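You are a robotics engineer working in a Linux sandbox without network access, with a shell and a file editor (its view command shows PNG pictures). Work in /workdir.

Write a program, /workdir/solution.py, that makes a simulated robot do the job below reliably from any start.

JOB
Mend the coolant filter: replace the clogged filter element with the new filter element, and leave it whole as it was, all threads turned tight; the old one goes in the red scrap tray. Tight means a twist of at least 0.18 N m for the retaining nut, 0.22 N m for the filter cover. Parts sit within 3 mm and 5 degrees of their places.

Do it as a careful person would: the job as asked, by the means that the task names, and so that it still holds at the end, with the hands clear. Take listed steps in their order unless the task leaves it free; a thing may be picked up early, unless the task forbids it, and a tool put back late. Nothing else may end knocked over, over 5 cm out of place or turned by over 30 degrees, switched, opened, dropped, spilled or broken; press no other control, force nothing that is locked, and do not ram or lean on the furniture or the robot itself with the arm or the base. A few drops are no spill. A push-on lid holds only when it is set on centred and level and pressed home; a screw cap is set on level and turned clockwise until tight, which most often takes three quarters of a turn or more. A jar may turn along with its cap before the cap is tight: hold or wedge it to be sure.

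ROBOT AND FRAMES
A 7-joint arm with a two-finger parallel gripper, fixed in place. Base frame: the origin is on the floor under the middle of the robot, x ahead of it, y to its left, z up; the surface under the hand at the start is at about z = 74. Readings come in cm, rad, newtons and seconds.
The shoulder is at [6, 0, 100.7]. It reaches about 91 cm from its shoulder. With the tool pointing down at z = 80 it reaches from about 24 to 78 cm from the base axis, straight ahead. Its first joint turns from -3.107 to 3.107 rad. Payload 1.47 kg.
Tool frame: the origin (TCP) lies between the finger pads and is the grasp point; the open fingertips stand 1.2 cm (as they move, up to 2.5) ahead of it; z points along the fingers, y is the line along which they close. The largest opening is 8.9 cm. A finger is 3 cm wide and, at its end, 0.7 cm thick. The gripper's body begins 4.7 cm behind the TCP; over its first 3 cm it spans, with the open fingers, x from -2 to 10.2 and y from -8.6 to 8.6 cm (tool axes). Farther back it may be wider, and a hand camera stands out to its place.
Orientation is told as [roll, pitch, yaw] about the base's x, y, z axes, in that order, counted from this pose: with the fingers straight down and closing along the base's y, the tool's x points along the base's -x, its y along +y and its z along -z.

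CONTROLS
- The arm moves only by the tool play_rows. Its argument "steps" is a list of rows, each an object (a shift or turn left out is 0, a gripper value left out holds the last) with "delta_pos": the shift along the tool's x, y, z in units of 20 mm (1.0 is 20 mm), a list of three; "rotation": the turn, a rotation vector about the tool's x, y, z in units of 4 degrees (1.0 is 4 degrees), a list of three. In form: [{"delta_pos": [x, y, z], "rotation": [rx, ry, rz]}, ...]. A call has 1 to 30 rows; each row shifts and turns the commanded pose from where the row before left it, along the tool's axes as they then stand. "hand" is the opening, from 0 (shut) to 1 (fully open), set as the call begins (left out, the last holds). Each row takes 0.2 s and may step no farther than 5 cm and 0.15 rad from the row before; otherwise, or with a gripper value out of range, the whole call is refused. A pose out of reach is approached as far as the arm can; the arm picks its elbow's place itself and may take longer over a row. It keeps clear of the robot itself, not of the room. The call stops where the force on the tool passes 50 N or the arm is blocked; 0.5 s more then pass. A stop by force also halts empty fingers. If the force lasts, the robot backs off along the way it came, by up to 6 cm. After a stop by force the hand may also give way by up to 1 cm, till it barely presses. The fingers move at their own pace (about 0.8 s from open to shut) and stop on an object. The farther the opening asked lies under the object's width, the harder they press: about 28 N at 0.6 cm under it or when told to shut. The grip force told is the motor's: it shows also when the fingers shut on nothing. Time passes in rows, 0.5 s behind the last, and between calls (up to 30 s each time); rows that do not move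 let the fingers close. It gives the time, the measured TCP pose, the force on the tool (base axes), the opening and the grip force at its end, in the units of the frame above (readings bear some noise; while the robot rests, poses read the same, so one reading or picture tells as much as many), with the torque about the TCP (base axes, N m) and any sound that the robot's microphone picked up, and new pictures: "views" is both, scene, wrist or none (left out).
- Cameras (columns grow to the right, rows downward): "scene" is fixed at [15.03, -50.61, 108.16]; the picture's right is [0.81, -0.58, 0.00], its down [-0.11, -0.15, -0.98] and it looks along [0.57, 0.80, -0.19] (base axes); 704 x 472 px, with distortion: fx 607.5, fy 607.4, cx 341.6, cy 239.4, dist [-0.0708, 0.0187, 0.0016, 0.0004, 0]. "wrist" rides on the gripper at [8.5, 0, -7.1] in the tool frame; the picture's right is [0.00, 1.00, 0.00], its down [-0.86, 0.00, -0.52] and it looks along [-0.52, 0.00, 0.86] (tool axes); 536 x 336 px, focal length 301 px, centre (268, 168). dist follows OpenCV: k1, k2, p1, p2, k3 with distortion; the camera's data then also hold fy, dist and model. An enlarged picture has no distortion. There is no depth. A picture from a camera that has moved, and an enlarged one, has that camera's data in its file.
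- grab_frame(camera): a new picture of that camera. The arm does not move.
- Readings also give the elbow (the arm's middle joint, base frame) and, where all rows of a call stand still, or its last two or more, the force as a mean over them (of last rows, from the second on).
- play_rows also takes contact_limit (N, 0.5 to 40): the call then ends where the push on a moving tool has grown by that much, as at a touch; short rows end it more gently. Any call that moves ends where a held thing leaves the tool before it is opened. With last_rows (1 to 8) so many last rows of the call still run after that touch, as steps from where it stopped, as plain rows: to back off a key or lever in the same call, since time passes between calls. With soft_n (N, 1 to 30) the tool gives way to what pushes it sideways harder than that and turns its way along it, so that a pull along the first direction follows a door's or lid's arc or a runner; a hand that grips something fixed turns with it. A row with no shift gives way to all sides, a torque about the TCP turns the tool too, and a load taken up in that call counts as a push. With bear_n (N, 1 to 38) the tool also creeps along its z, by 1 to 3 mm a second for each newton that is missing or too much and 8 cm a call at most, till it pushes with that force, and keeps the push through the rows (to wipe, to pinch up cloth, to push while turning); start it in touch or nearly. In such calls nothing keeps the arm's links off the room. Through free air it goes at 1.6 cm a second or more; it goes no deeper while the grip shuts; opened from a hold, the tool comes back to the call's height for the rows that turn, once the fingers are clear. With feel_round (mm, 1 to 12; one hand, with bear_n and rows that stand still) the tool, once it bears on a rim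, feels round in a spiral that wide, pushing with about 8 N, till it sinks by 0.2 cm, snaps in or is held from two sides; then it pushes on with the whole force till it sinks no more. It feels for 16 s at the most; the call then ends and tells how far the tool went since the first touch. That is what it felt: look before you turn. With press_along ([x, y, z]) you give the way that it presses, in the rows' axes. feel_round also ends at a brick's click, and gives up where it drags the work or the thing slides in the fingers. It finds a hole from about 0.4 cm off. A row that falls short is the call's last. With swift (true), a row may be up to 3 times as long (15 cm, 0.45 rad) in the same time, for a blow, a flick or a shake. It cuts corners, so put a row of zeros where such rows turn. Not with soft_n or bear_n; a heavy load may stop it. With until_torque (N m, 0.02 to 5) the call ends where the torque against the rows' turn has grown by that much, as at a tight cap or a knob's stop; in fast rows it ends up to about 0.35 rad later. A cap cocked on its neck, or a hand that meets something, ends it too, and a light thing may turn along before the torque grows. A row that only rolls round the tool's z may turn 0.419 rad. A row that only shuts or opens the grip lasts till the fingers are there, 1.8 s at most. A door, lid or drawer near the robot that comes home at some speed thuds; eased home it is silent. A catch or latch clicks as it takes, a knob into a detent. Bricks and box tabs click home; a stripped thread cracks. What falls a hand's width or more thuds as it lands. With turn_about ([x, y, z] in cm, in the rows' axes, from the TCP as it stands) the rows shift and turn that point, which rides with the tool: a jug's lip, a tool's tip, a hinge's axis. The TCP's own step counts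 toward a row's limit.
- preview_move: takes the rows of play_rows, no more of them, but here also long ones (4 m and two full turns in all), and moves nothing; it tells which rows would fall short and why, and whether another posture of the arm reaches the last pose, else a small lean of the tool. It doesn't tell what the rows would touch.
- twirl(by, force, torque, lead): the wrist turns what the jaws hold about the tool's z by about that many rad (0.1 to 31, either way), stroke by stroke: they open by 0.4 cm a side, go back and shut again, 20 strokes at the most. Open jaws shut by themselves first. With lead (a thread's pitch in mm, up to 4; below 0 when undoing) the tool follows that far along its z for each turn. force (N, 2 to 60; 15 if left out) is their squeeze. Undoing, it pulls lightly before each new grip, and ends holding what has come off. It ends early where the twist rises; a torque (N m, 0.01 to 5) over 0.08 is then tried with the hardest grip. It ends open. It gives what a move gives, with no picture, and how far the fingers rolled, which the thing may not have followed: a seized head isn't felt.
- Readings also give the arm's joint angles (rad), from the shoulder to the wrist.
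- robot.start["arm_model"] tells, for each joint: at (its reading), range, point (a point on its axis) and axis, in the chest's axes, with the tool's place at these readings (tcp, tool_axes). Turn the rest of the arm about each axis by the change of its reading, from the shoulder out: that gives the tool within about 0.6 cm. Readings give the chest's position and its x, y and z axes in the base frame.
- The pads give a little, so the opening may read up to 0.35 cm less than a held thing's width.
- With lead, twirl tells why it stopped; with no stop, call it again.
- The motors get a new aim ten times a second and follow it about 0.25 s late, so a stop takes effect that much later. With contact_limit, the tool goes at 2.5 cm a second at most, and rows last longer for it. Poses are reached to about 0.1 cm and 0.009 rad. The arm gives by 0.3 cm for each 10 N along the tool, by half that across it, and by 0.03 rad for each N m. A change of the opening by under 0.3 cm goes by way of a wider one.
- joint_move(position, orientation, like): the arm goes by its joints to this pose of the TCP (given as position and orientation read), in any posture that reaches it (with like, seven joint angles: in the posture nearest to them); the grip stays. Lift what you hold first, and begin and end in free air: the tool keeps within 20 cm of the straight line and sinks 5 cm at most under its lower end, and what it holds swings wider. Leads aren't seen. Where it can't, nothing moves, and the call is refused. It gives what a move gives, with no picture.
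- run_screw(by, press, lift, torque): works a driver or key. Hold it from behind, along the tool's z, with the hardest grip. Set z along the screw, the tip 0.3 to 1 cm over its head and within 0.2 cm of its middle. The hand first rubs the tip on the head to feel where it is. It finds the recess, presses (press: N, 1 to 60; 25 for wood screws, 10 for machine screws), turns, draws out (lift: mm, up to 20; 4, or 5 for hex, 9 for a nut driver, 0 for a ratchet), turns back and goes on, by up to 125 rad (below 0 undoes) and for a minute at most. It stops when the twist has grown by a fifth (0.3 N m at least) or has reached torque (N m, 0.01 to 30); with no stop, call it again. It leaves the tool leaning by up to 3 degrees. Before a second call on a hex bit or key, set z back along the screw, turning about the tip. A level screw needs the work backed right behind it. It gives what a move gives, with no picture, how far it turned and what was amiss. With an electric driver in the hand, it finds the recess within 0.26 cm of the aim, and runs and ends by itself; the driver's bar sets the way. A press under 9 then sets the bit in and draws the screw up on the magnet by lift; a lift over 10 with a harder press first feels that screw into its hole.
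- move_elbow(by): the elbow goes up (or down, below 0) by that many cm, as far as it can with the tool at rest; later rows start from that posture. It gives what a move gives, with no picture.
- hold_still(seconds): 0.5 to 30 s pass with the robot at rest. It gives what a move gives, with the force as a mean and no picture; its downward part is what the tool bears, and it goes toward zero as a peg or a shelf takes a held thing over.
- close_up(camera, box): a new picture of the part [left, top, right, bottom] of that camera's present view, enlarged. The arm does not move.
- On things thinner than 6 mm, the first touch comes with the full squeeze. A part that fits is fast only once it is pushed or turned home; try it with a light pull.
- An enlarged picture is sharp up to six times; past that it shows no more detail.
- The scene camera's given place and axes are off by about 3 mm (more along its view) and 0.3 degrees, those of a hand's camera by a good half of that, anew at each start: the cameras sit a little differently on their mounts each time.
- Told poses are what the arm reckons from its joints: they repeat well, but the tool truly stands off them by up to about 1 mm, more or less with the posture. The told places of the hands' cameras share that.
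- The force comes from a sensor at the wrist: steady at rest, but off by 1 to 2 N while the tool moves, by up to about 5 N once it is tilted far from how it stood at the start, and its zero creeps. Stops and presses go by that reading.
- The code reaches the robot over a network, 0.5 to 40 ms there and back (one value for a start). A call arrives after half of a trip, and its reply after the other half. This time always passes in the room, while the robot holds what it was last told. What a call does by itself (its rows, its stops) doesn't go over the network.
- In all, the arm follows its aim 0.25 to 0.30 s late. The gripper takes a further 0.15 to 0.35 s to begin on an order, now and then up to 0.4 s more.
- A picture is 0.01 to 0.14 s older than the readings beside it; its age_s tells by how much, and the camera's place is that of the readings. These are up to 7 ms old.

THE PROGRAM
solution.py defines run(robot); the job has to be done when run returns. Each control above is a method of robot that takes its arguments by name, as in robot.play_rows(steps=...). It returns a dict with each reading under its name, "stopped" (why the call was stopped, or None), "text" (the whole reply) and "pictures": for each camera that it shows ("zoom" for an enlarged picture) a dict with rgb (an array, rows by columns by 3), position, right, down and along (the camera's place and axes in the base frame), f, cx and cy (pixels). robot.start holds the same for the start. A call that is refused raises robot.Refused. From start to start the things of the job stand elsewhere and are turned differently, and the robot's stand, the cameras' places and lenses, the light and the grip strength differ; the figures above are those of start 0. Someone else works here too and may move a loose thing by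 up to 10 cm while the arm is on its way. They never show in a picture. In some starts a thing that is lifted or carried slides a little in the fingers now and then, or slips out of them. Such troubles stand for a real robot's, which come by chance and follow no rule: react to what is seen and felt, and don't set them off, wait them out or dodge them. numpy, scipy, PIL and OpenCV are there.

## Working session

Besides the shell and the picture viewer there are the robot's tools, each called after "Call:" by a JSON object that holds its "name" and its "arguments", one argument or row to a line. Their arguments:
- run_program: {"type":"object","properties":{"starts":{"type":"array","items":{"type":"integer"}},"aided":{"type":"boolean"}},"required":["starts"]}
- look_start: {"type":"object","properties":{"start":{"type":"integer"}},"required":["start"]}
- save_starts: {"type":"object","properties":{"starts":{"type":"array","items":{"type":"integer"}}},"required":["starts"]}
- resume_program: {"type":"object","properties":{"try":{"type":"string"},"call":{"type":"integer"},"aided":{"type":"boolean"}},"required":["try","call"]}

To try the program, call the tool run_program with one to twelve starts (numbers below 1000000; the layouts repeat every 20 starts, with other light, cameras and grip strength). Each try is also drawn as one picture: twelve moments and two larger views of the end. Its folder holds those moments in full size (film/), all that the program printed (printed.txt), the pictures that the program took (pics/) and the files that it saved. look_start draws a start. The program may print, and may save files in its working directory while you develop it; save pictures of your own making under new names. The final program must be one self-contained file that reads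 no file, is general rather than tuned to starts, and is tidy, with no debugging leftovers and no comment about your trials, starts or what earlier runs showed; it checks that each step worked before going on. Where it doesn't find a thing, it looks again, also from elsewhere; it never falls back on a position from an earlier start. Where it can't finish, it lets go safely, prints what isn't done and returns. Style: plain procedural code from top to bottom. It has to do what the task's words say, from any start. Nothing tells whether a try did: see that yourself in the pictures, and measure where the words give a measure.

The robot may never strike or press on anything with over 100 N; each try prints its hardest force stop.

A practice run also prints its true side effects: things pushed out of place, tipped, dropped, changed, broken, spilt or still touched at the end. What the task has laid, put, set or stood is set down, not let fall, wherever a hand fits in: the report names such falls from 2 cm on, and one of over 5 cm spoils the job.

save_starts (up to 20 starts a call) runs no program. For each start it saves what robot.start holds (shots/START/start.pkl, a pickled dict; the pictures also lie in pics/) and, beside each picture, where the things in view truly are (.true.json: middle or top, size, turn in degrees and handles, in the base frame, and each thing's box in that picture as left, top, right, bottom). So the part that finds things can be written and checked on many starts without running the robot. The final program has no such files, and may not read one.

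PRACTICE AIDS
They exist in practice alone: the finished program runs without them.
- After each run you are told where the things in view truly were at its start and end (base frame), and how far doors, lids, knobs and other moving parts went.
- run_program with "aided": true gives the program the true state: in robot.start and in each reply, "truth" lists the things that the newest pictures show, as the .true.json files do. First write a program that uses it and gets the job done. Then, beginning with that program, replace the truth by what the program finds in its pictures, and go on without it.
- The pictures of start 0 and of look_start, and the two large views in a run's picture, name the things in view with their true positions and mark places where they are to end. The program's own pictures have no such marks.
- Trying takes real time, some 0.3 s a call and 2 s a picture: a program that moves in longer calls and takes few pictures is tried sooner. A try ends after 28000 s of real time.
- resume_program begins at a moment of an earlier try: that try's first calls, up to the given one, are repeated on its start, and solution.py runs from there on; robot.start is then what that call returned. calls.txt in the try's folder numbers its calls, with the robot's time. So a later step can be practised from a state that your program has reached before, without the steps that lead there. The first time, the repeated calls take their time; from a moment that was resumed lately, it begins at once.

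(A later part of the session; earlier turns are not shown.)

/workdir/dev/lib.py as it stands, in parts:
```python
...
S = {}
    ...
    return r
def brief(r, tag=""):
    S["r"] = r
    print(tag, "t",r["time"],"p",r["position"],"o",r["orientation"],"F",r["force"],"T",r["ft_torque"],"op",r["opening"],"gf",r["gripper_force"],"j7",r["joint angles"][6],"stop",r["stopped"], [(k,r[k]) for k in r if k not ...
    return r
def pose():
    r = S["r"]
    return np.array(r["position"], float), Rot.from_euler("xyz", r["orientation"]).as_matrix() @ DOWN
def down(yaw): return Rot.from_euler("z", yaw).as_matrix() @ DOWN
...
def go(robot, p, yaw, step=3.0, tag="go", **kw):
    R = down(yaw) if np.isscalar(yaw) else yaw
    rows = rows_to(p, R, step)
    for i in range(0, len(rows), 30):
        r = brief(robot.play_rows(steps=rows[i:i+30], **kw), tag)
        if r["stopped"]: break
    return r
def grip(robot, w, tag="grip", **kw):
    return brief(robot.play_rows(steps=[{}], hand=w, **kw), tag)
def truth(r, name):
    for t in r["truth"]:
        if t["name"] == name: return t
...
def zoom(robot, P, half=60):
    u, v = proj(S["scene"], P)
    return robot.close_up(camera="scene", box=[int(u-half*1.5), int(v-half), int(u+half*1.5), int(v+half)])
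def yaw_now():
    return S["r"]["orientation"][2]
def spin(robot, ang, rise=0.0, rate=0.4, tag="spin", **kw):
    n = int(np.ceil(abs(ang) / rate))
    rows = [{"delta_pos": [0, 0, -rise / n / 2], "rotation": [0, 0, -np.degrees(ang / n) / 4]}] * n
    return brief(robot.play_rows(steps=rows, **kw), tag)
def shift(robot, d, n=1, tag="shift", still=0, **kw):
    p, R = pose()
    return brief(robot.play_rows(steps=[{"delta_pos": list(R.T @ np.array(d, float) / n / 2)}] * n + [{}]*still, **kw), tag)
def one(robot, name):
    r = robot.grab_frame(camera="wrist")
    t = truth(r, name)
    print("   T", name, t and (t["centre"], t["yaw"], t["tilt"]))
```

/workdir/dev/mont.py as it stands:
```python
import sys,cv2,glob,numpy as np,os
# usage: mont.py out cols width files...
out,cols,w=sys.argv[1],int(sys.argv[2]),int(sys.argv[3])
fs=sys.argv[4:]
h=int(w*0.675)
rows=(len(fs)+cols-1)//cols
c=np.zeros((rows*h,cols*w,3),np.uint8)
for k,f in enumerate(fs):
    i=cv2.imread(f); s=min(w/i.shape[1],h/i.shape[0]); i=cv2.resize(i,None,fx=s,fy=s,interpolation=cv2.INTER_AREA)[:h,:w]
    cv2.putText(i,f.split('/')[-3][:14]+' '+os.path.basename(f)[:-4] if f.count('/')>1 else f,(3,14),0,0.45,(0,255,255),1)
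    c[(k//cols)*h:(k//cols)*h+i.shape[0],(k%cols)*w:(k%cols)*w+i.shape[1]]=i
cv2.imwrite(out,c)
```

Call:
{"name": "resume_program", "arguments": {
  "try": "006_start0",
  "call": 47,
  "aided": true
}}

```text
start 0: the program ran to its end; ended at 178 s after 80 calls; force stops 0; side effects: filter nut is still touched; picture: runs/007_start0/film.png
truly, at the start (base frame, cm): filter element middle [67.7, -5.9, 77.6], turned -109.0 degrees; retaining nut middle [62.0, 5.0, 86.1], turned -90.0 degrees; filter cover middle [62.0, 5.0, 83.5], turned -90.0 degrees; clogged filter element middle [62.0, 5.0, 81.6], turned -90.0 degrees; red scrap tray top [63.0, 33.0, 74.4], turned -90.0 degrees
truly, at the end (base frame, cm): filter element middle [67.7, -5.9, 77.6], turned -109.0 degrees; retaining nut middle [62.0, 5.0, 89.3], turned 32.0 degrees; filter cover middle [46.0, 19.9, 79.5], turned -24.0 degrees; clogged filter element middle [62.0, 5.0, 81.6], turned -90.0 degrees; red scrap tray top [63.0, 33.0, 74.4], turned -90.0 degrees; leaflet middle [91.2, 7.8, 87.3], turned -92.0 degrees; scrap tray middle [63.0, 33.0, 75.7], turned -90.0 degrees
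27.8 j7 -2.656 stop None [('mean force', [-0.88, 1.89, -5.89])]
shift t 152.6 p [61.98, 5.07, 88.97] o [-0.002, 0.002, -0.791] F [-4.4, 2.3, -1.2] T [0.02, 0.03, -0.01] op 2.64 gf 27.6 j7 -2.658 stop None []
grip t 154.8 p [61.98, 5.07, 88.97] o [-0.002, 0.0, -0.791] F [0.1, 0.3, 0.3] T [-0.05, 0.0, 0.0] op 4.05 gf 0.0 j7 -2.656 stop None [('mean force', [-0.44, 0.5, -0.08])]
spin t 157.9 p [62.05, 5.07, 89.01] o [-0.002, 0.003, 0.489] F [-0.3, 0.1, 0.3] T [0.0, -0.03, 0.0] op 4.05 gf 0.0 j7 2.073 stop None []
grip t 159.2 p [61.97, 5.03, 89.0] o [0.0, 0.004, 0.49] F [-1.5, 1.4, 0.2] T [0.02, 0.01, 0.0] op 2.68 gf 27.6 j7 2.07 stop None [('mean force', [-0.8, 0.73, 0.26])]
spin t 161.2 p [62.05, 5.05, 89.07] o [0.002, 0.0, 2.995] F [0.7, 0.7, 0.3] T [-0.01, -0.06, 0.03] op 2.68 gf 27.9 j7 -0.347 stop None []
spin t 163.1 p [62.0, 5.06, 89.09] o [0.0, 0.002, -0.785] F [-2.3, 1.7, 0.2] T [0.04, -0.05, -0.03] op 2.68 gf 28.2 j7 -2.658 stop None []
   T retaining nut ([62.0, 5.0, 86.8], 108.0, 0)
shift t 164.3 p [62.0, 5.06, 89.09] o [0.0, 0.002, -0.791] F [-2.0, 1.8, -6.3] T [0.04, -0.05, 0.03] op 2.68 gf 27.8 j7 -2.655 stop None [('mean force', [-1.35, 1.68, -5.67])]
shift t 165.1 p [62.01, 5.06, 89.09] o [0.0, 0.003, -0.791] F [-4.1, 1.9, -2.6] T [0.07, -0.01, 0.02] op 2.68 gf 27.7 j7 -2.655 stop None []
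grip t 167.0 p [62.01, 5.06, 89.1] o [0.0, 0.002, -0.791] F [-0.1, 0.1, 0.0] T [-0.02, -0.02, 0.0] op 4.01 gf 0.1 j7 -2.655 stop None [('mean force', [-0.61, 0.29, -0.22])]
spin t 170.2 p [62.03, 5.01, 89.11] o [-0.004, 0.002, 0.487] F [0.0, 0.2, -0.1] T [-0.04, 0.0, 0.0] op 4.01 gf 0.1 j7 2.075 stop None []
grip t 171.3 p [62.01, 5.03, 89.12] o [-0.004, 0.002, 0.487] F [-0.9, 0.7, 0.4] T [0.04, -0.02, -0.02] op 2.64 gf 28.3 j7 2.075 stop None [('mean force', [-0.51, 0.47, 0.33])]
spin t 173.3 p [62.01, 5.05, 89.18] o [0.003, -0.003, 2.988] F [-0.6, 1.5, 0.0] T [-0.03, -0.05, -0.03] op 2.64 gf 27.9 j7 -0.339 stop None []
spin t 175.2 p [61.99, 5.0, 89.3] o [-0.003, 0.002, -0.791] F [-0.2, 0.9, 0.1] T [-0.03, -0.02, 0.0] op 2.64 gf 27.1 j7 -2.651 stop None []
   T retaining nut ([62.0, 5.0, 86.9], 32.0, 1)
shift t 176.4 p [61.99, 5.0, 89.56] o [-0.004, 0.002, -0.794] F [-0.4, 0.2, -0.7] T [-0.03, -0.05, -0.01] op 2.64 gf 28.3 j7 -2.646 stop None [('mean force', [-0.27, 0.2, -0.66])]
shift t 178.1 p [62.02, 5.02, 91.6] o [-0.004, 0.002, -0.794] F [-0.1, 0.3, -0.9] T [-0.05, -0.01, 0.0] op 2.64 gf 28.2 j7 -2.63 stop None [('mean force', [-0.14, 0.12, -0.59])]
```

```bash
cd /workdir; cut -c1-190 runs/007_start0/printed.txt | sed 's/stop None//; s/\[(.mean force.*//'; python3 dev/mont.py pics/z.png 3 600 runs/007_start0/pics/*zoom.png $(ls runs/007_start0/pics/*wrist.png | sed -n '2,4p;$p'); tail -3 runs/007_start0/calls.txt
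```

```text
go t 67.9 p [46.07, 19.98, 100.67] o [0.004, -0.002, -0.796] F [0.1, 0.5, -1.2] T [-0.07, 0.02, 0.0] op 5.87 gf 27.6 j7 -2.143  []
go t 69.8 p [45.97, 19.87, 85.42] o [-0.004, 0.0, -0.806] F [-0.1, 0.2, -0.9] T [-0.03, -0.01, 0.0] op 5.87 gf 27.5 j7 -2.166  []
shift t 72.4 p [45.99, 19.93, 84.73] o [-0.004, 0.0, -0.806] F [-0.1, 0.2, 0.1] T [-0.03, -0.04, -0.01] op 5.87 gf 27.6 j7 -2.185 stop stopped in row 10: the force on the tool changed by as 
grip t 73.5 p [46.0, 19.93, 84.73] o [-0.004, 0.0, -0.806] F [-0.1, 0.0, 0.0] T [0.0, -0.01, 0.0] op 7.96 gf 0.2 j7 -2.185  
shift t 74.7 p [46.01, 20.0, 94.73] o [0.0, -0.001, -0.807] F [-0.1, 0.0, 0.3] T [0.0, -0.02, 0.0] op 7.96 gf 0.1 j7 -2.079  []
spin t 77.8 p [45.98, 19.97, 94.71] o [-0.005, 0.002, 0.478] F [0.2, 0.2, -0.2] T [-0.04, 0.04, 0.01] op 7.96 gf 0.0 j7 2.307  []
go t 80.0 p [62.06, 5.03, 95.92] o [0.005, 0.002, 0.504] F [-0.2, 0.0, 0.0] T [-0.01, -0.05, 0.01] op 7.96 gf 0.1 j7 2.098  []
go t 80.9 p [61.97, 5.02, 91.97] o [0.0, -0.002, 0.503] F [-0.2, 0.3, 0.2] T [-0.04, -0.03, 0.0] op 4.45 gf 0.0 j7 2.07  []
go t 82.3 p [61.95, 4.95, 88.21] o [0.0, -0.002, 0.494] F [-0.2, 0.0, 0.3] T [-0.01, -0.02, 0.0] op 4.45 gf 0.0 j7 2.061  []
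go t 83.0 p [62.03, 5.01, 88.24] o [0.0, -0.002, 0.503] F [-0.1, 0.2, 0.5] T [-0.03, -0.01, 0.0] op 4.45 gf 0.1 j7 2.056  []
go t 83.8 p [62.03, 5.01, 88.24] o [0.0, -0.002, 0.503] F [0.0, 0.1, 0.5] T [-0.03, 0.0, 0.0] op 4.45 gf 0.0 j7 2.056  []
grip t 85.1 p [62.0, 5.02, 88.25] o [0.0, 0.002, 0.503] F [-0.3, 1.6, 0.7] T [0.05, -0.05, -0.01] op 2.68 gf 27.5 j7 2.058  
spin t 85.9 p [62.0, 5.02, 88.25] o [0.0, 0.002, 0.543] F [-0.6, 1.2, 2.9] T [-0.01, 0.11, -0.1] op 2.68 gf 27.7 j7 2.018  []
spin t 86.6 p [62.0, 5.02, 88.25] o [0.0, 0.002, 0.595] F [0.5, 0.8, 2.9] T [0.02, -0.01, -0.11] op 2.68 gf 27.5 j7 1.967  []
spin t 87.4 p [62.0, 5.02, 88.26] o [0.0, 0.002, 0.644] F [0.0, 0.8, 2.7] T [-0.08, -0.04, -0.08] op 2.68 gf 27.9 j7 1.92  []
spin t 88.1 p [62.0, 5.02, 88.26] o [0.0, 0.002, 0.695] F [-0.4, 0.8, 2.6] T [-0.06, -0.01, -0.05] op 2.68 gf 28.4 j7 1.871  []
spin t 91.0 p [61.99, 5.06, 88.33] o [-0.003, 0.0, -0.78] F [0.7, 0.6, 0.1] T [0.03, 0.03, 0.01] op 2.68 gf 28.0 j7 -2.66  []
   T retaining nut ([62.0, 5.0, 86.2], -164.0, 0)
shift t 92.2 p [61.99, 5.06, 88.33] o [-0.003, 0.0, -0.782] F [2.8, -0.1, -5.2] T [0.04, -0.05, 0.01] op 2.68 gf 27.6 j7 -2.658  
shift t 93.0 p [61.99, 5.06, 88.33] o [-0.003, 0.0, -0.782] F [0.4, 0.2, 0.0] T [0.01, 0.0, 0.02] op 2.68 gf 27.9 j7 -2.658  []
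grip t 94.1 p [61.99, 5.05, 88.33] o [-0.003, 0.0, -0.782] F [0.1, -0.1, 0.4] T [0.02, 0.01, 0.0] op 4.01 gf 0.0 j7 -2.658  
spin t 97.2 p [61.98, 5.01, 88.37] o [-0.003, 0.004, 0.494] F [-0.1, 0.1, 0.5] T [-0.03, -0.01, 0.0] op 4.01 gf 0.0 j7 2.065  []
grip t 98.4 p [61.96, 5.01, 88.26] o [-0.002, 0.004, 0.494] F [-0.6, 0.9, 0.2] T [0.01, 0.01, -0.02] op 2.64 gf 28.6 j7 2.065  
spin t 101.1 p [62.04, 5.04, 88.32] o [0.004, 0.0, 2.997] F [0.2, 0.3, 0.1] T [-0.01, 0.02, 0.03] op 2.64 gf 27.4 j7 -0.342  []
spin t 103.1 p [61.98, 5.06, 88.37] o [-0.002, -0.002, -0.783] F [-0.9, 2.8, -0.8] T [0.01, -0.01, -0.02] op 2.64 gf 27.9 j7 -2.658  []
   T retaining nut ([62.0, 5.0, 86.3], 122.0, 0)
shift t 104.2 p [61.98, 5.06, 88.37] o [-0.002, -0.002, -0.782] F [1.8, 2.5, -6.6] T [0.04, -0.11, 0.0] op 2.6 gf 27.7 j7 -2.658  
shift t 105.0 p [61.98, 5.06, 88.37] o [-0.002, -0.002, -0.784] F [-1.2, 2.7, -1.3] T [0.04, -0.05, 0.03] op 2.6 gf 27.9 j7 -2.66  []
grip t 106.9 p [62.03, 4.96, 88.44] o [-0.002, -0.002, -0.784] F [0.2, 0.0, 0.0] T [-0.01, 0.03, 0.0] op 3.95 gf 0.0 j7 -2.66  
spin t 110.0 p [62.03, 4.95, 88.46] o [-0.002, 0.004, 0.492] F [0.0, 0.1, 0.1] T [-0.02, 0.01, 0.0] op 3.95 gf 0.1 j7 2.068  []
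grip t 111.2 p [62.0, 5.01, 88.46] o [0.0, 0.005, 0.494] F [-1.6, 2.0, 0.9] T [0.07, -0.01, 0.0] op 2.68 gf 27.8 j7 2.068  
spin t 113.1 p [62.0, 5.02, 88.52] o [0.003, 0.0, 2.997] F [0.3, 0.4, 0.7] T [0.01, 0.02, -0.01] op 2.68 gf 27.2 j7 -0.344  []
spin t 115.1 p [61.99, 5.03, 88.57] o [-0.004, 0.002, -0.784] F [-2.6, 0.7, 1.5] T [0.05, 0.06, -0.02] op 2.68 gf 27.5 j7 -2.662  []
   T retaining nut ([62.0, 5.0, 86.4], 49.0, 0)
shift t 116.2 p [61.99, 5.03, 88.57] o [-0.003, 0.001, -0.787] F [2.2, 0.0, -6.2] T [-0.01, 0.02, 0.03] op 2.68 gf 27.7 j7 -2.658  
shift t 117.0 p [61.99, 5.03, 88.57] o [-0.003, 0.0, -0.789] F [-1.2, 0.4, -0.6] T [-0.04, 0.12, 0.02] op 2.68 gf 28.1 j7 -2.658  []
grip t 118.1 p [62.04, 5.03, 88.61] o [-0.003, 0.0, -0.789] F [-0.3, 0.3, 0.3] T [-0.05, -0.04, -0.01] op 4.01 gf 0.0 j7 -2.658  
spin t 121.3 p [62.02, 4.98, 88.62] o [-0.004, 0.005, 0.496] F [0.0, 0.3, 0.2] T [-0.05, 0.0, 0.0] op 4.01 gf 0.0 j7 2.063  []
grip t 122.6 p [61.99, 5.05, 88.62] o [-0.002, 0.005, 0.496] F [-1.0, 2.1, 0.8] T [0.02, 0.03, 0.0] op 2.64 gf 28.1 j7 2.063  
spin t 124.7 p [62.03, 5.05, 88.67] o [0.003, 0.0, 2.998] F [0.2, 0.8, 1.1] T [-0.03, 0.0, -0.03] op 2.64 gf 27.5 j7 -0.344  []
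spin t 126.6 p [61.99, 5.06, 88.71] o [-0.002, 0.005, -0.785] F [-2.4, 1.7, 1.4] T [0.05, -0.03, -0.02] op 2.64 gf 28.0 j7 -2.663  []
   T retaining nut ([62.0, 5.0, 86.5], -28.0, 0)
shift t 127.8 p [61.99, 5.06, 88.71] o [-0.002, 0.005, -0.789] F [-2.0, 1.7, -6.1] T [0.09, -0.11, 0.03] op 2.64 gf 27.9 j7 -2.66  
shift t 128.5 p [61.99, 5.06, 88.71] o [-0.002, 0.005, -0.789] F [-4.7, 2.0, -0.4] T [0.09, -0.04, 0.03] op 2.64 gf 28.0 j7 -2.66  []
grip t 130.7 p [61.99, 5.06, 88.71] o [-0.002, 0.003, -0.791] F [0.1, 0.2, 0.2] T [-0.04, 0.01, 0.0] op 3.95 gf 0.0 j7 -2.658  
spin t 133.8 p [62.04, 5.03, 88.8] o [-0.002, 0.004, 0.487] F [-0.2, 0.1, 0.1] T [-0.02, -0.02, -0.01] op 3.95 gf 0.1 j7 2.07  []
grip t 135.2 p [62.04, 5.04, 88.75] o [0.0, 0.004, 0.494] F [-0.8, 0.6, 0.3] T [0.01, 0.03, 0.0] op 2.68 gf 27.8 j7 2.065  
spin t 137.1 p [62.0, 5.04, 88.79] o [0.004, -0.005, 2.997] F [-2.8, 1.4, 1.3] T [0.04, 0.0, -0.03] op 2.68 gf 28.2 j7 -0.347  []
spin t 139.1 p [62.03, 5.01, 88.84] o [-0.002, -0.002, -0.791] F [0.2, 0.4, 0.6] T [-0.03, -0.02, 0.01] op 2.68 gf 27.9 j7 -2.653  []
   T retaining nut ([62.0, 5.0, 86.6], -102.0, 0)
shift t 140.2 p [62.03, 5.02, 88.84] o [-0.002, -0.002, -0.792] F [2.0, -0.2, -6.6] T [-0.01, -0.1, 0.03] op 2.68 gf 27.9 j7 -2.651  
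shift t 141.0 p [62.03, 5.01, 88.84] o [-0.002, -0.002, -0.792] F [-1.2, 0.2, -1.1] T [-0.04, 0.01, 0.02] op 2.68 gf 27.7 j7 -2.651  []
grip t 142.3 p [62.03, 5.02, 88.84] o [-0.002, -0.002, -0.792] F [-0.1, 0.3, 0.4] T [-0.05, 0.0, -0.01] op 4.01 gf 0.1 j7 -2.651  
spin t 145.4 p [62.01, 5.0, 88.89] o [-0.005, 0.004, 0.492] F [0.1, 0.3, 0.4] T [-0.04, 0.02, 0.0] op 4.01 gf 0.3 j7 2.063  []
grip t 146.8 p [61.99, 5.03, 88.88] o [-0.003, 0.003, 0.494] F [-1.0, 1.1, 0.3] T [0.03, 0.02, 0.0] op 2.64 gf 27.6 j7 2.063  
spin t 148.7 p [62.06, 5.03, 88.93] o [0.004, -0.004, 2.995] F [-0.2, 1.3, 0.8] T [0.0, -0.04, -0.03] op 2.64 gf 27.7 j7 -0.349  []
spin t 150.7 p [61.98, 5.07, 88.97] o [-0.002, 0.0, -0.789] F [-2.1, 2.3, 1.8] T [-0.02, -0.05, -0.04] op 2.64 gf 28.1 j7 -2.658  []
   T retaining nut ([62.0, 5.0, 86.7], -178.0, 0)
shift t 151.8 p [61.98, 5.07, 88.97] o [-0.002, 0.002, -0.791] F [-1.7, 1.9, -6.3] T [0.03, -0.05, -0.01] op 2.64 gf 27.8 j7 -2.656  
shift t 152.6 p [61.98, 5.07, 88.97] o [-0.002, 0.002, -0.791] F [-4.4, 2.3, -1.2] T [0.02, 0.03, -0.01] op 2.64 gf 27.6 j7 -2.658  []
grip t 154.8 p [61.98, 5.07, 88.97] o [-0.002, 0.0, -0.791] F [0.1, 0.3, 0.3] T [-0.05, 0.0, 0.0] op 4.05 gf 0.0 j7 -2.656  
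spin t 157.9 p [62.05, 5.07, 89.01] o [-0.002, 0.003, 0.489] F [-0.3, 0.1, 0.3] T [0.0, -0.03, 0.0] op 4.05 gf 0.0 j7 2.073  []
grip t 159.2 p [61.97, 5.03, 89.0] o [0.0, 0.004, 0.49] F [-1.5, 1.4, 0.2] T [0.02, 0.01, 0.0] op 2.68 gf 27.6 j7 2.07  
spin t 161.2 p [62.05, 5.05, 89.07] o [0.002, 0.0, 2.995] F [0.7, 0.7, 0.3] T [-0.01, -0.06, 0.03] op 2.68 gf 27.9 j7 -0.347  []
spin t 163.1 p [62.0, 5.06, 89.09] o [0.0, 0.002, -0.785] F [-2.3, 1.7, 0.2] T [0.04, -0.05, -0.03] op 2.68 gf 28.2 j7 -2.658  []
   T retaining nut ([62.0, 5.0, 86.8], 108.0, 0)
shift t 164.3 p [62.0, 5.06, 89.09] o [0.0, 0.002, -0.791] F [-2.0, 1.8, -6.3] T [0.04, -0.05, 0.03] op 2.68 gf 27.8 j7 -2.655  
shift t 165.1 p [62.01, 5.06, 89.09] o [0.0, 0.003, -0.791] F [-4.1, 1.9, -2.6] T [0.07, -0.01, 0.02] op 2.68 gf 27.7 j7 -2.655  []
grip t 167.0 p [62.01, 5.06, 89.1] o [0.0, 0.002, -0.791] F [-0.1, 0.1, 0.0] T [-0.02, -0.02, 0.0] op 4.01 gf 0.1 j7 -2.655  
spin t 170.2 p [62.03, 5.01, 89.11] o [-0.004, 0.002, 0.487] F [0.0, 0.2, -0.1] T [-0.04, 0.0, 0.0] op 4.01 gf 0.1 j7 2.075  []
grip t 171.3 p [62.01, 5.03, 89.12] o [-0.004, 0.002, 0.487] F [-0.9, 0.7, 0.4] T [0.04, -0.02, -0.02] op 2.64 gf 28.3 j7 2.075  
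spin t 173.3 p [62.01, 5.05, 89.18] o [0.003, -0.003, 2.988] F [-0.6, 1.5, 0.0] T [-0.03, -0.05, -0.03] op 2.64 gf 27.9 j7 -0.339  []
spin t 175.2 p [61.99, 5.0, 89.3] o [-0.003, 0.002, -0.791] F [-0.2, 0.9, 0.1] T [-0.03, -0.02, 0.0] op 2.64 gf 27.1 j7 -2.651  []
   T retaining nut ([62.0, 5.0, 86.9], 32.0, 1)
shift t 176.4 p [61.99, 5.0, 89.56] o [-0.004, 0.002, -0.794] F [-0.4, 0.2, -0.7] T [-0.03, -0.05, -0.01] op 2.64 gf 28.3 j7 -2.646  
shift t 178.1 p [62.02, 5.02, 91.6] o [-0.004, 0.002, -0.794] F [-0.1, 0.3, -0.9] T [-0.05, -0.01, 0.0] op 2.64 gf 28.2 j7 -2.63  
125 176.4 s close_up
126 178.1 s play_rows
127 178.1 s close_up
```

View /workdir/pics/z.png

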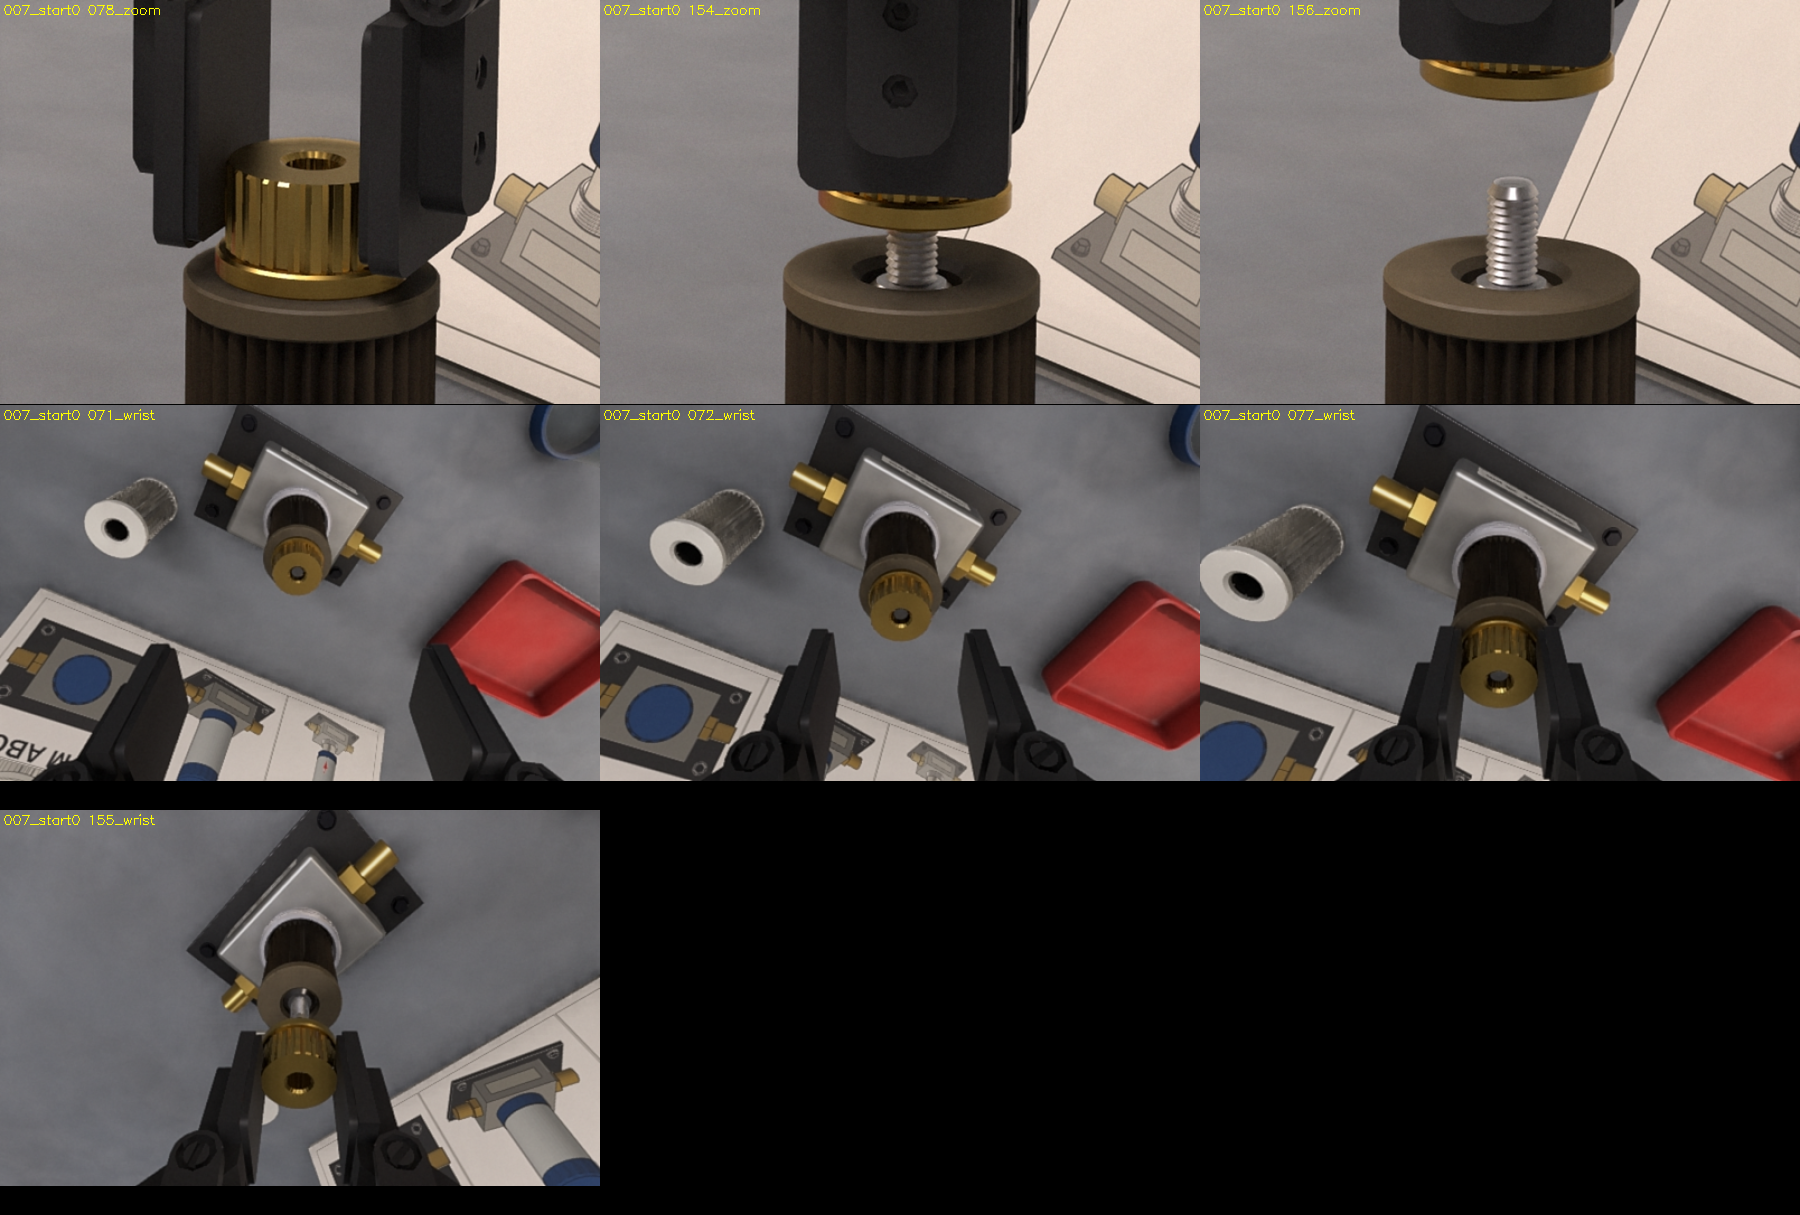

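```bash
cd /workdir; python3 - <<'EOF'
s=open('dev/lib.py').read()
a=s.index('def brief'); b=s.index('def pose')
s=s[:a]+'''def brief(r, tag=""):
    S["r"] = r
    if tag:
        ex=[(k,r[k]) for k in r if k not in ("mean force","joints allow a turn about the tool's z of","time","position","orientation","force","ft_torque","opening","gripper_force","joint angles","elbow","chest position","chest axes","stopped","text","pictures","truth")]
        print(tag, r["time"],*r["position"],"o",*r["orientation"],"F",*r["force"],"T",*r["ft_torque"],"op",r["opening"],r["gripper_force"],r["stopped"] or "", ex or "")
    return r
'''+s[b:]
open('dev/lib.py','w').write(s)
EOF
cat > dev/e1.py <<'EOF'
def run(robot):
    S["r"] = robot.start; 
    S["scene"]=robot.grab_frame(camera="scene")["pictures"]["scene"]
    spin(robot,-5.0,tag="")
    go(robot, [46,0,92], 0.5,tag="")
    go(robot, [46,0,77.8], 0.5,tag="")
    shift(robot, [0,0,-1.5], n=15, contact_limit=3)
    grip(robot, 0.5,tag="")
    shift(robot, [0,0,6], n=3, views="wrist",tag="")
    one(robot,"retaining nut")
    go(robot, [46,0,94], 0.5,tag="", hand=0.7)
    go(robot, [62,5,94], 0.5,tag="", views="wrist")
    go(robot, [62,5,85.2], 0.5,tag="")
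    go(robot, [62,5,85.2], 0.5,tag="")
    grip(robot, 0, views="wrist")
    zoom(robot, [62,5,85], 40)
    shift(robot, [0,0,2], n=4, still=2)
    shift(robot, [0,0,9], n=6, still=2, views="wrist")
    zoom(robot, [62,5,84], 50)
    go(robot, [63,33,96], 0.5,tag="")
    go(robot, [63,33,82.5], 0.5,tag="")
    shift(robot, [0,0,-1.5], n=15, contact_limit=3)
    grip(robot, 0.7,tag="")
    go(robot, [63,33,96], 0.5,tag="", views="wrist")
    go(robot, [62,5,96], 0.5,tag="", views="wrist")
    go(robot, [67.7,-5.9,96], 0.5,tag="")
    go(robot, [67.7,-5.9,81.2], 0.5,tag="")
    go(robot, [67.7,-5.9,81.2], 0.5,tag="")
    grip(robot, 0)
    shift(robot, [0,0,15], n=6, still=2)
    go(robot, [62,5,95], 0.5,tag="")
    go(robot, [62,5,95], 0.5, views="wrist")
    shift(robot, [0,0,-11], n=22, contact_limit=4)
    one(robot,"filter element")
    grip(robot, 0.7)
    shift(robot, [0,0,9], n=3, views="wrist",tag="")
    one(robot,"filter element")
    zoom(robot, [62,5,84], 50)
EOF
cat dev/lib.py dev/e1.py > solution.py
```

```text
(no output)
```

Call:
{"name": "resume_program", "arguments": {
  "try": "007_start0",
  "call": 126,
  "aided": true
}}

```text
start 0: the program ran to its end; ended at 230 s after 36 calls; force stops 0; side effects: none; picture: runs/008_start0/film.png
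truly, at the start (base frame, cm): filter element middle [67.7, -5.9, 77.6], turned -109.0 degrees; retaining nut middle [62.0, 5.0, 86.1], turned -90.0 degrees; filter cover middle [62.0, 5.0, 83.5], turned -90.0 degrees; clogged filter element middle [62.0, 5.0, 81.6], turned -90.0 degrees; red scrap tray top [63.0, 33.0, 74.4], turned -90.0 degrees
truly, at the end (base frame, cm): filter element middle [62.0, 5.0, 81.6], turned -96.0 degrees; retaining nut middle [46.0, -0.1, 74.9], turned 105.0 degrees; filter cover middle [45.9, 20.0, 79.5], turned -28.0 degrees; clogged filter element middle [62.9, 33.0, 78.0], turned -90.0 degrees; red scrap tray top [63.0, 33.0, 74.4], turned -90.0 degrees; leaflet middle [91.2, 7.8, 87.3], turned -92.0 degrees; scrap tray middle [63.0, 33.0, 75.7], turned -90.0 degrees
shift 187.6 46.02 -0.08 77.73 o 0.0 -0.002 0.503 F -0.1 0.0 0.1 T -0.02 -0.06 -0.01 op 2.6 27.1 stopped in row 3: the force on the tool changed by as much as was asked; the commanded pose now lies on the row's line, as far along as the tool got [('stopped in row 3', "the force on the tool changed by as much as was asked; the commanded pose now lies on the row's line, as far along as the tool got")]
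   T retaining nut ([46.0, -0.1, 74.9], 105.0, 0)
grip 196.9 61.99 5.03 85.2 o -0.008 0.0 0.501 F 0.0 0.0 0.3 T 0.0 0.0 0.0 op 4.01 27.9  
shift 198.7 61.95 5.06 87.2 o -0.008 0.0 0.501 F 0.0 0.2 -0.7 T -0.03 0.0 -0.01 op 4.01 27.2  
shift 200.9 62.02 4.98 96.21 o -0.004 0.002 0.501 F 0.0 0.1 -0.3 T -0.02 0.01 0.0 op 4.01 27.6  
shift 208.1 62.94 32.97 81.62 o -0.001 0.002 0.492 F 0.1 0.3 0.7 T -0.04 0.0 0.0 op 4.01 27.4 stopped in row 12: the force on the tool changed by as much as was asked; the commanded pose now lies on the row's line, as far along as the tool got [('stopped in row 12', "the force on the tool changed by as much as was asked; the commanded pose now lies on the row's line, as far along as the tool got")]
grip 220.9 67.7 -6.03 81.22 o 0.001 0.0 0.503 F -0.2 -0.1 0.5 T 0.01 0.0 -0.01 op 3.88 27.7  
shift 223.1 67.66 -6.0 96.22 o 0.0 0.0 0.501 F -0.2 -0.2 -0.5 T 0.03 -0.02 -0.01 op 3.88 28.0  
go 225.5 62.03 5.03 95.04 o 0.0 0.0 0.503 F -0.1 0.5 -0.4 T -0.08 -0.02 0.0 op 3.88 27.8  
shift 227.7 62.06 5.06 91.94 o 0.001 0.002 0.503 F -0.5 0.2 0.2 T -0.03 0.02 -0.01 op 3.88 28.0 stopped in row 8: the force on the tool changed by as much as was asked; the commanded pose now lies on the row's line, as far along as the tool got [('stopped in row 8', "the force on the tool changed by as much as was asked; the commanded pose now lies on the row's line, as far along as the tool got")]
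   T filter element ([62.1, 5.1, 88.3], -108.0, 0)
grip 229.1 62.06 5.06 91.93 o 0.002 0.002 0.494 F 0.0 0.3 0.5 T -0.05 0.0 -0.01 op 6.19 0.2  
   T filter element ([62.0, 5.0, 81.6], -96.0, 0)
```

```bash
cd /workdir; python3 dev/mont.py pics/z.png 4 480 $(ls runs/008_start0/pics/*.png | grep -v scene); tail -3 runs/008_start0/calls.txt
```

```text
160 230.2 s play_rows
161 230.2 s grab_frame
162 230.2 s close_up
```

View /workdir/pics/z.png

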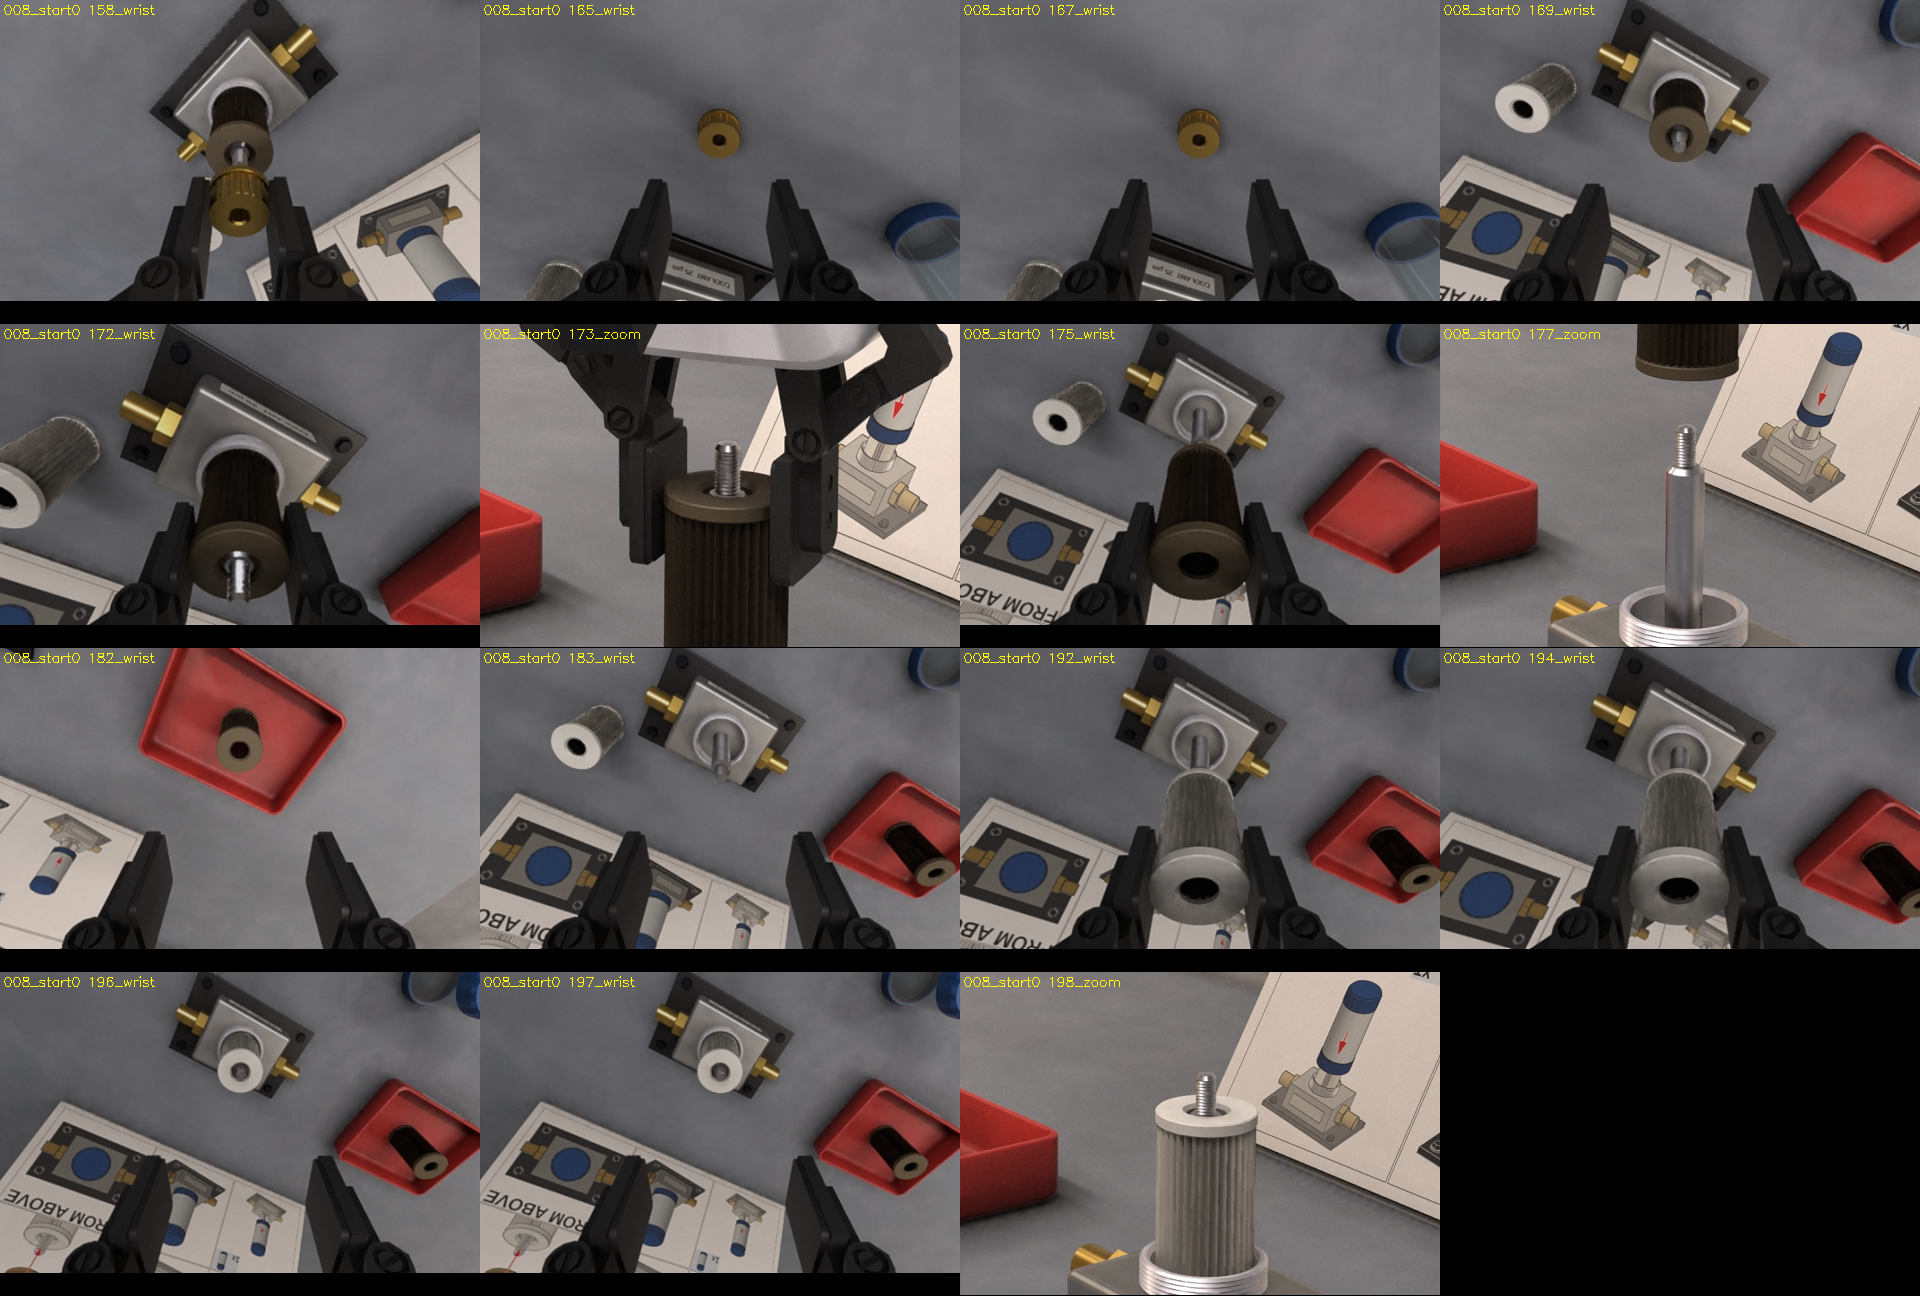

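```bash
cd /workdir; python3 - <<'EOF'
s=open('dev/lib.py').read()
s=s.replace('for k in r if k not in ("mean force"','for k in r if not k.startswith("stopped") and k not in ("mean force"').replace('r["stopped"] or ""','(r["stopped"] or "")[:60]')
open('dev/lib.py','w').write(s)
EOF
cat > dev/e1.py <<'EOF'
def run(robot):
    S["r"] = robot.start; 
    S["scene"]=robot.grab_frame(camera="scene")["pictures"]["scene"]
    S["r"]=robot.play_rows(steps=[{}],hand=0.5)
    go(robot, [46,-0.1,95], 0.5,tag="")
    go(robot, [46,-0.1,77.3], 0.5,tag="")
    go(robot, [46,-0.1,77.3], 0.5,tag="")
    grip(robot, 0)
    shift(robot, [0,0,15], n=6,tag="")
    spin(robot,5.0,tag="")
    go(robot, [62,5,91], 5.5,tag="")
    go(robot, [62,5,90.3], 5.5)
    shift(robot, [0,0,-2], n=20, contact_limit=4)
    one(robot,"retaining nut")
    zoom(robot, [62,5,86], 25)
    shift(robot, [0,0,-0.1], still=2)
    for j in range(4): spin(robot,-1.25,rise=-0.025)
    one(robot,"retaining nut")
    shift(robot, [0,0,0.4], still=2)
    shift(robot, [0,0,-0.3], still=2)
    for k in range(9):
        grip(robot, 0.45,tag="")
        spin(robot,5.0,tag="")
        grip(robot, 0,tag="")
        r=spin(robot,-5.0,rise=-0.1,rate=0.2,until_torque=0.15)
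        if r["stopped"]: break
    one(robot,"retaining nut")
    for j in range(5): spin(robot,-0.03)
    one(robot,"retaining nut")
    zoom(robot, [62,5,86], 25)
EOF
cat dev/lib.py dev/e1.py > solution.py
```

```text
(no output)
```

Call:
{"name": "resume_program", "arguments": {
  "try": "008_start0",
  "call": 160,
  "aided": true
}}

```text
start 0: the program ran to its end; ended at 342 s after 57 calls; force stops 0; side effects: filter nut is still touched; picture: runs/009_start0/film.png
truly, at the start (base frame, cm): filter element middle [67.7, -5.9, 77.6], turned -109.0 degrees; retaining nut middle [62.0, 5.0, 86.1], turned -90.0 degrees; filter cover middle [62.0, 5.0, 83.5], turned -90.0 degrees; clogged filter element middle [62.0, 5.0, 81.6], turned -90.0 degrees; red scrap tray top [63.0, 33.0, 74.4], turned -90.0 degrees
truly, at the end (base frame, cm): filter element middle [62.0, 5.0, 81.6], turned -108.0 degrees; retaining nut middle [62.0, 5.0, 86.1], turned 30.0 degrees; filter cover middle [45.9, 20.0, 79.5], turned -28.0 degrees; clogged filter element middle [63.0, 32.9, 78.0], turned -85.0 degrees; red scrap tray top [63.0, 33.0, 74.4], turned -90.0 degrees; leaflet middle [91.2, 7.8, 87.3], turned -92.0 degrees; scrap tray middle [63.0, 33.0, 75.7], turned -90.0 degrees
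grip 240.7 45.99 -0.09 77.35 o 0.002 0.002 0.501 F 0.3 0.6 -0.1 T -0.11 0.03 0.0 op 2.64 27.7  
go 248.9 61.97 5.01 90.32 o 0.0 -0.002 -0.777 F -0.1 0.1 -0.5 T -0.01 -0.01 0.0 op 2.64 27.8  
shift 252.0 61.99 5.06 89.33 o 0.0 0.0 -0.777 F -0.2 0.4 0.5 T -0.04 0.05 0.01 op 2.6 28.2 stopped in row 13: the force on the tool changed by as much  
   T retaining nut ([62.0, 5.0, 86.8], 32.0, 0)
shift 253.2 61.99 5.06 89.33 o 0.0 0.0 -0.777 F -3.3 0.6 2.8 T -0.04 0.03 0.0 op 2.6 27.7  
spin 254.5 62.03 5.07 89.3 o -0.002 -0.002 -2.026 F 0.9 1.3 1.5 T 0.02 0.03 0.03 op 2.6 28.1  
spin 256.0 62.04 5.02 89.24 o -0.002 0.0 3.0 F -0.1 1.2 2.9 T -0.05 -0.02 0.03 op 2.6 28.1  
spin 257.3 62.02 4.99 89.22 o 0.0 -0.002 1.754 F -0.8 1.1 3.3 T -0.07 0.04 -0.02 op 2.6 27.6  
spin 258.7 61.97 5.02 89.2 o 0.0 -0.002 0.509 F -0.3 0.4 3.0 T -0.01 0.0 0.03 op 2.6 27.8  
   T retaining nut ([62.0, 5.0, 86.7], 106.0, 0)
shift 259.8 61.97 5.02 89.2 o 0.0 -0.002 0.509 F 2.2 0.8 -3.4 T -0.02 -0.07 -0.03 op 2.6 28.4  
shift 261.8 61.97 5.02 89.2 o 0.002 0.0 0.512 F -3.2 0.7 1.9 T -0.01 0.06 -0.02 op 2.6 27.5  
spin 273.4 62.05 5.05 88.92 o 0.002 0.004 0.503 F 1.1 2.9 0.4 T 0.09 -0.06 0.02 op 2.68 27.7  
spin 284.3 62.08 5.06 88.93 o 0.003 0.0 0.506 F 1.3 2.3 -0.2 T -0.06 -0.03 0.03 op 2.6 27.7  
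spin 295.5 62.06 5.07 88.93 o 0.003 0.0 0.508 F 0.7 2.7 -0.2 T 0.0 -0.11 0.02 op 2.68 28.3  
spin 306.5 62.01 5.01 88.92 o 0.005 0.002 0.505 F -3.0 2.2 0.1 T -0.11 -0.04 0.03 op 2.6 27.4  
spin 317.6 62.09 5.08 88.98 o 0.004 0.0 0.504 F 2.5 3.0 0.0 T 0.01 -0.02 0.02 op 2.68 27.8  
spin 328.8 62.02 5.04 88.98 o 0.004 0.005 0.508 F -2.6 1.8 0.2 T -0.09 -0.03 0.03 op 2.64 28.1  
spin 338.1 62.08 5.01 88.93 o 0.003 0.0 2.643 F 1.2 0.5 0.1 T -0.15 -0.01 -0.09 op 2.68 27.8 stopped in row 16: the torque grew by the amount asked; the  
   T retaining nut ([62.0, 5.0, 86.1], 35.0, 0)
spin 338.9 62.06 4.99 88.93 o -0.002 -0.002 2.618 F 1.9 -0.4 0.0 T -0.12 -0.04 0.11 op 2.68 28.2  
spin 339.6 62.06 4.99 88.93 o -0.003 0.0 2.592 F 2.5 -0.8 0.1 T -0.05 -0.06 0.1 op 2.68 27.7  
spin 340.4 62.05 4.99 88.93 o -0.003 -0.002 2.562 F 2.3 -0.9 0.1 T -0.05 -0.12 0.13 op 2.68 27.6  
spin 341.1 62.03 5.0 88.93 o -0.003 0.002 2.531 F 2.4 -0.7 0.1 T -0.07 -0.08 0.12 op 2.68 27.7  
spin 341.9 62.0 5.03 88.96 o -0.004 0.002 2.497 F 2.5 -0.9 -0.4 T -0.05 -0.09 0.11 op 2.68 28.0  
   T retaining nut ([62.0, 5.0, 86.1], 30.0, 0)
```

```bash
cd /workdir; cat > dev/e1.py <<'EOF'
def run(robot):
    S["r"] = robot.start; 
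    grip(robot, 0.45,tag="")
    spin(robot,3.0,tag="")
    go(robot,[62,5,88.2],yaw_now())
    grip(robot, 0)
    for j in range(24):
        r=spin(robot,-0.05,tag="")
        t=truth(robot.grab_frame(camera="wrist"),"retaining nut") if j%3==2 else None
        print(j, r["orientation"][2], r["ft_torque"][2], r["force"], r["opening"], t and t["yaw"], [k for k in r if "sound" in k], r["stopped"])
    grip(robot, 0.45,tag="")
    shift(robot,[0,0,5],n=2)
    for rate,rise in ((0.2,-0.1),(0.2,-0.1),(0.4,-0.1),(0.4,-0.1),(0.4,-0.3),(0.4,-0.3)):
        spin(robot,-2.5,rise=rise,rate=rate,tag="dn")
        spin(robot,2.5,tag="  back")
EOF
cat dev/lib.py dev/e1.py > solution.py; tail -3 runs/009_start0/calls.txt
```

```text
215 341.9 s play_rows
216 341.9 s grab_frame
217 341.9 s close_up
```

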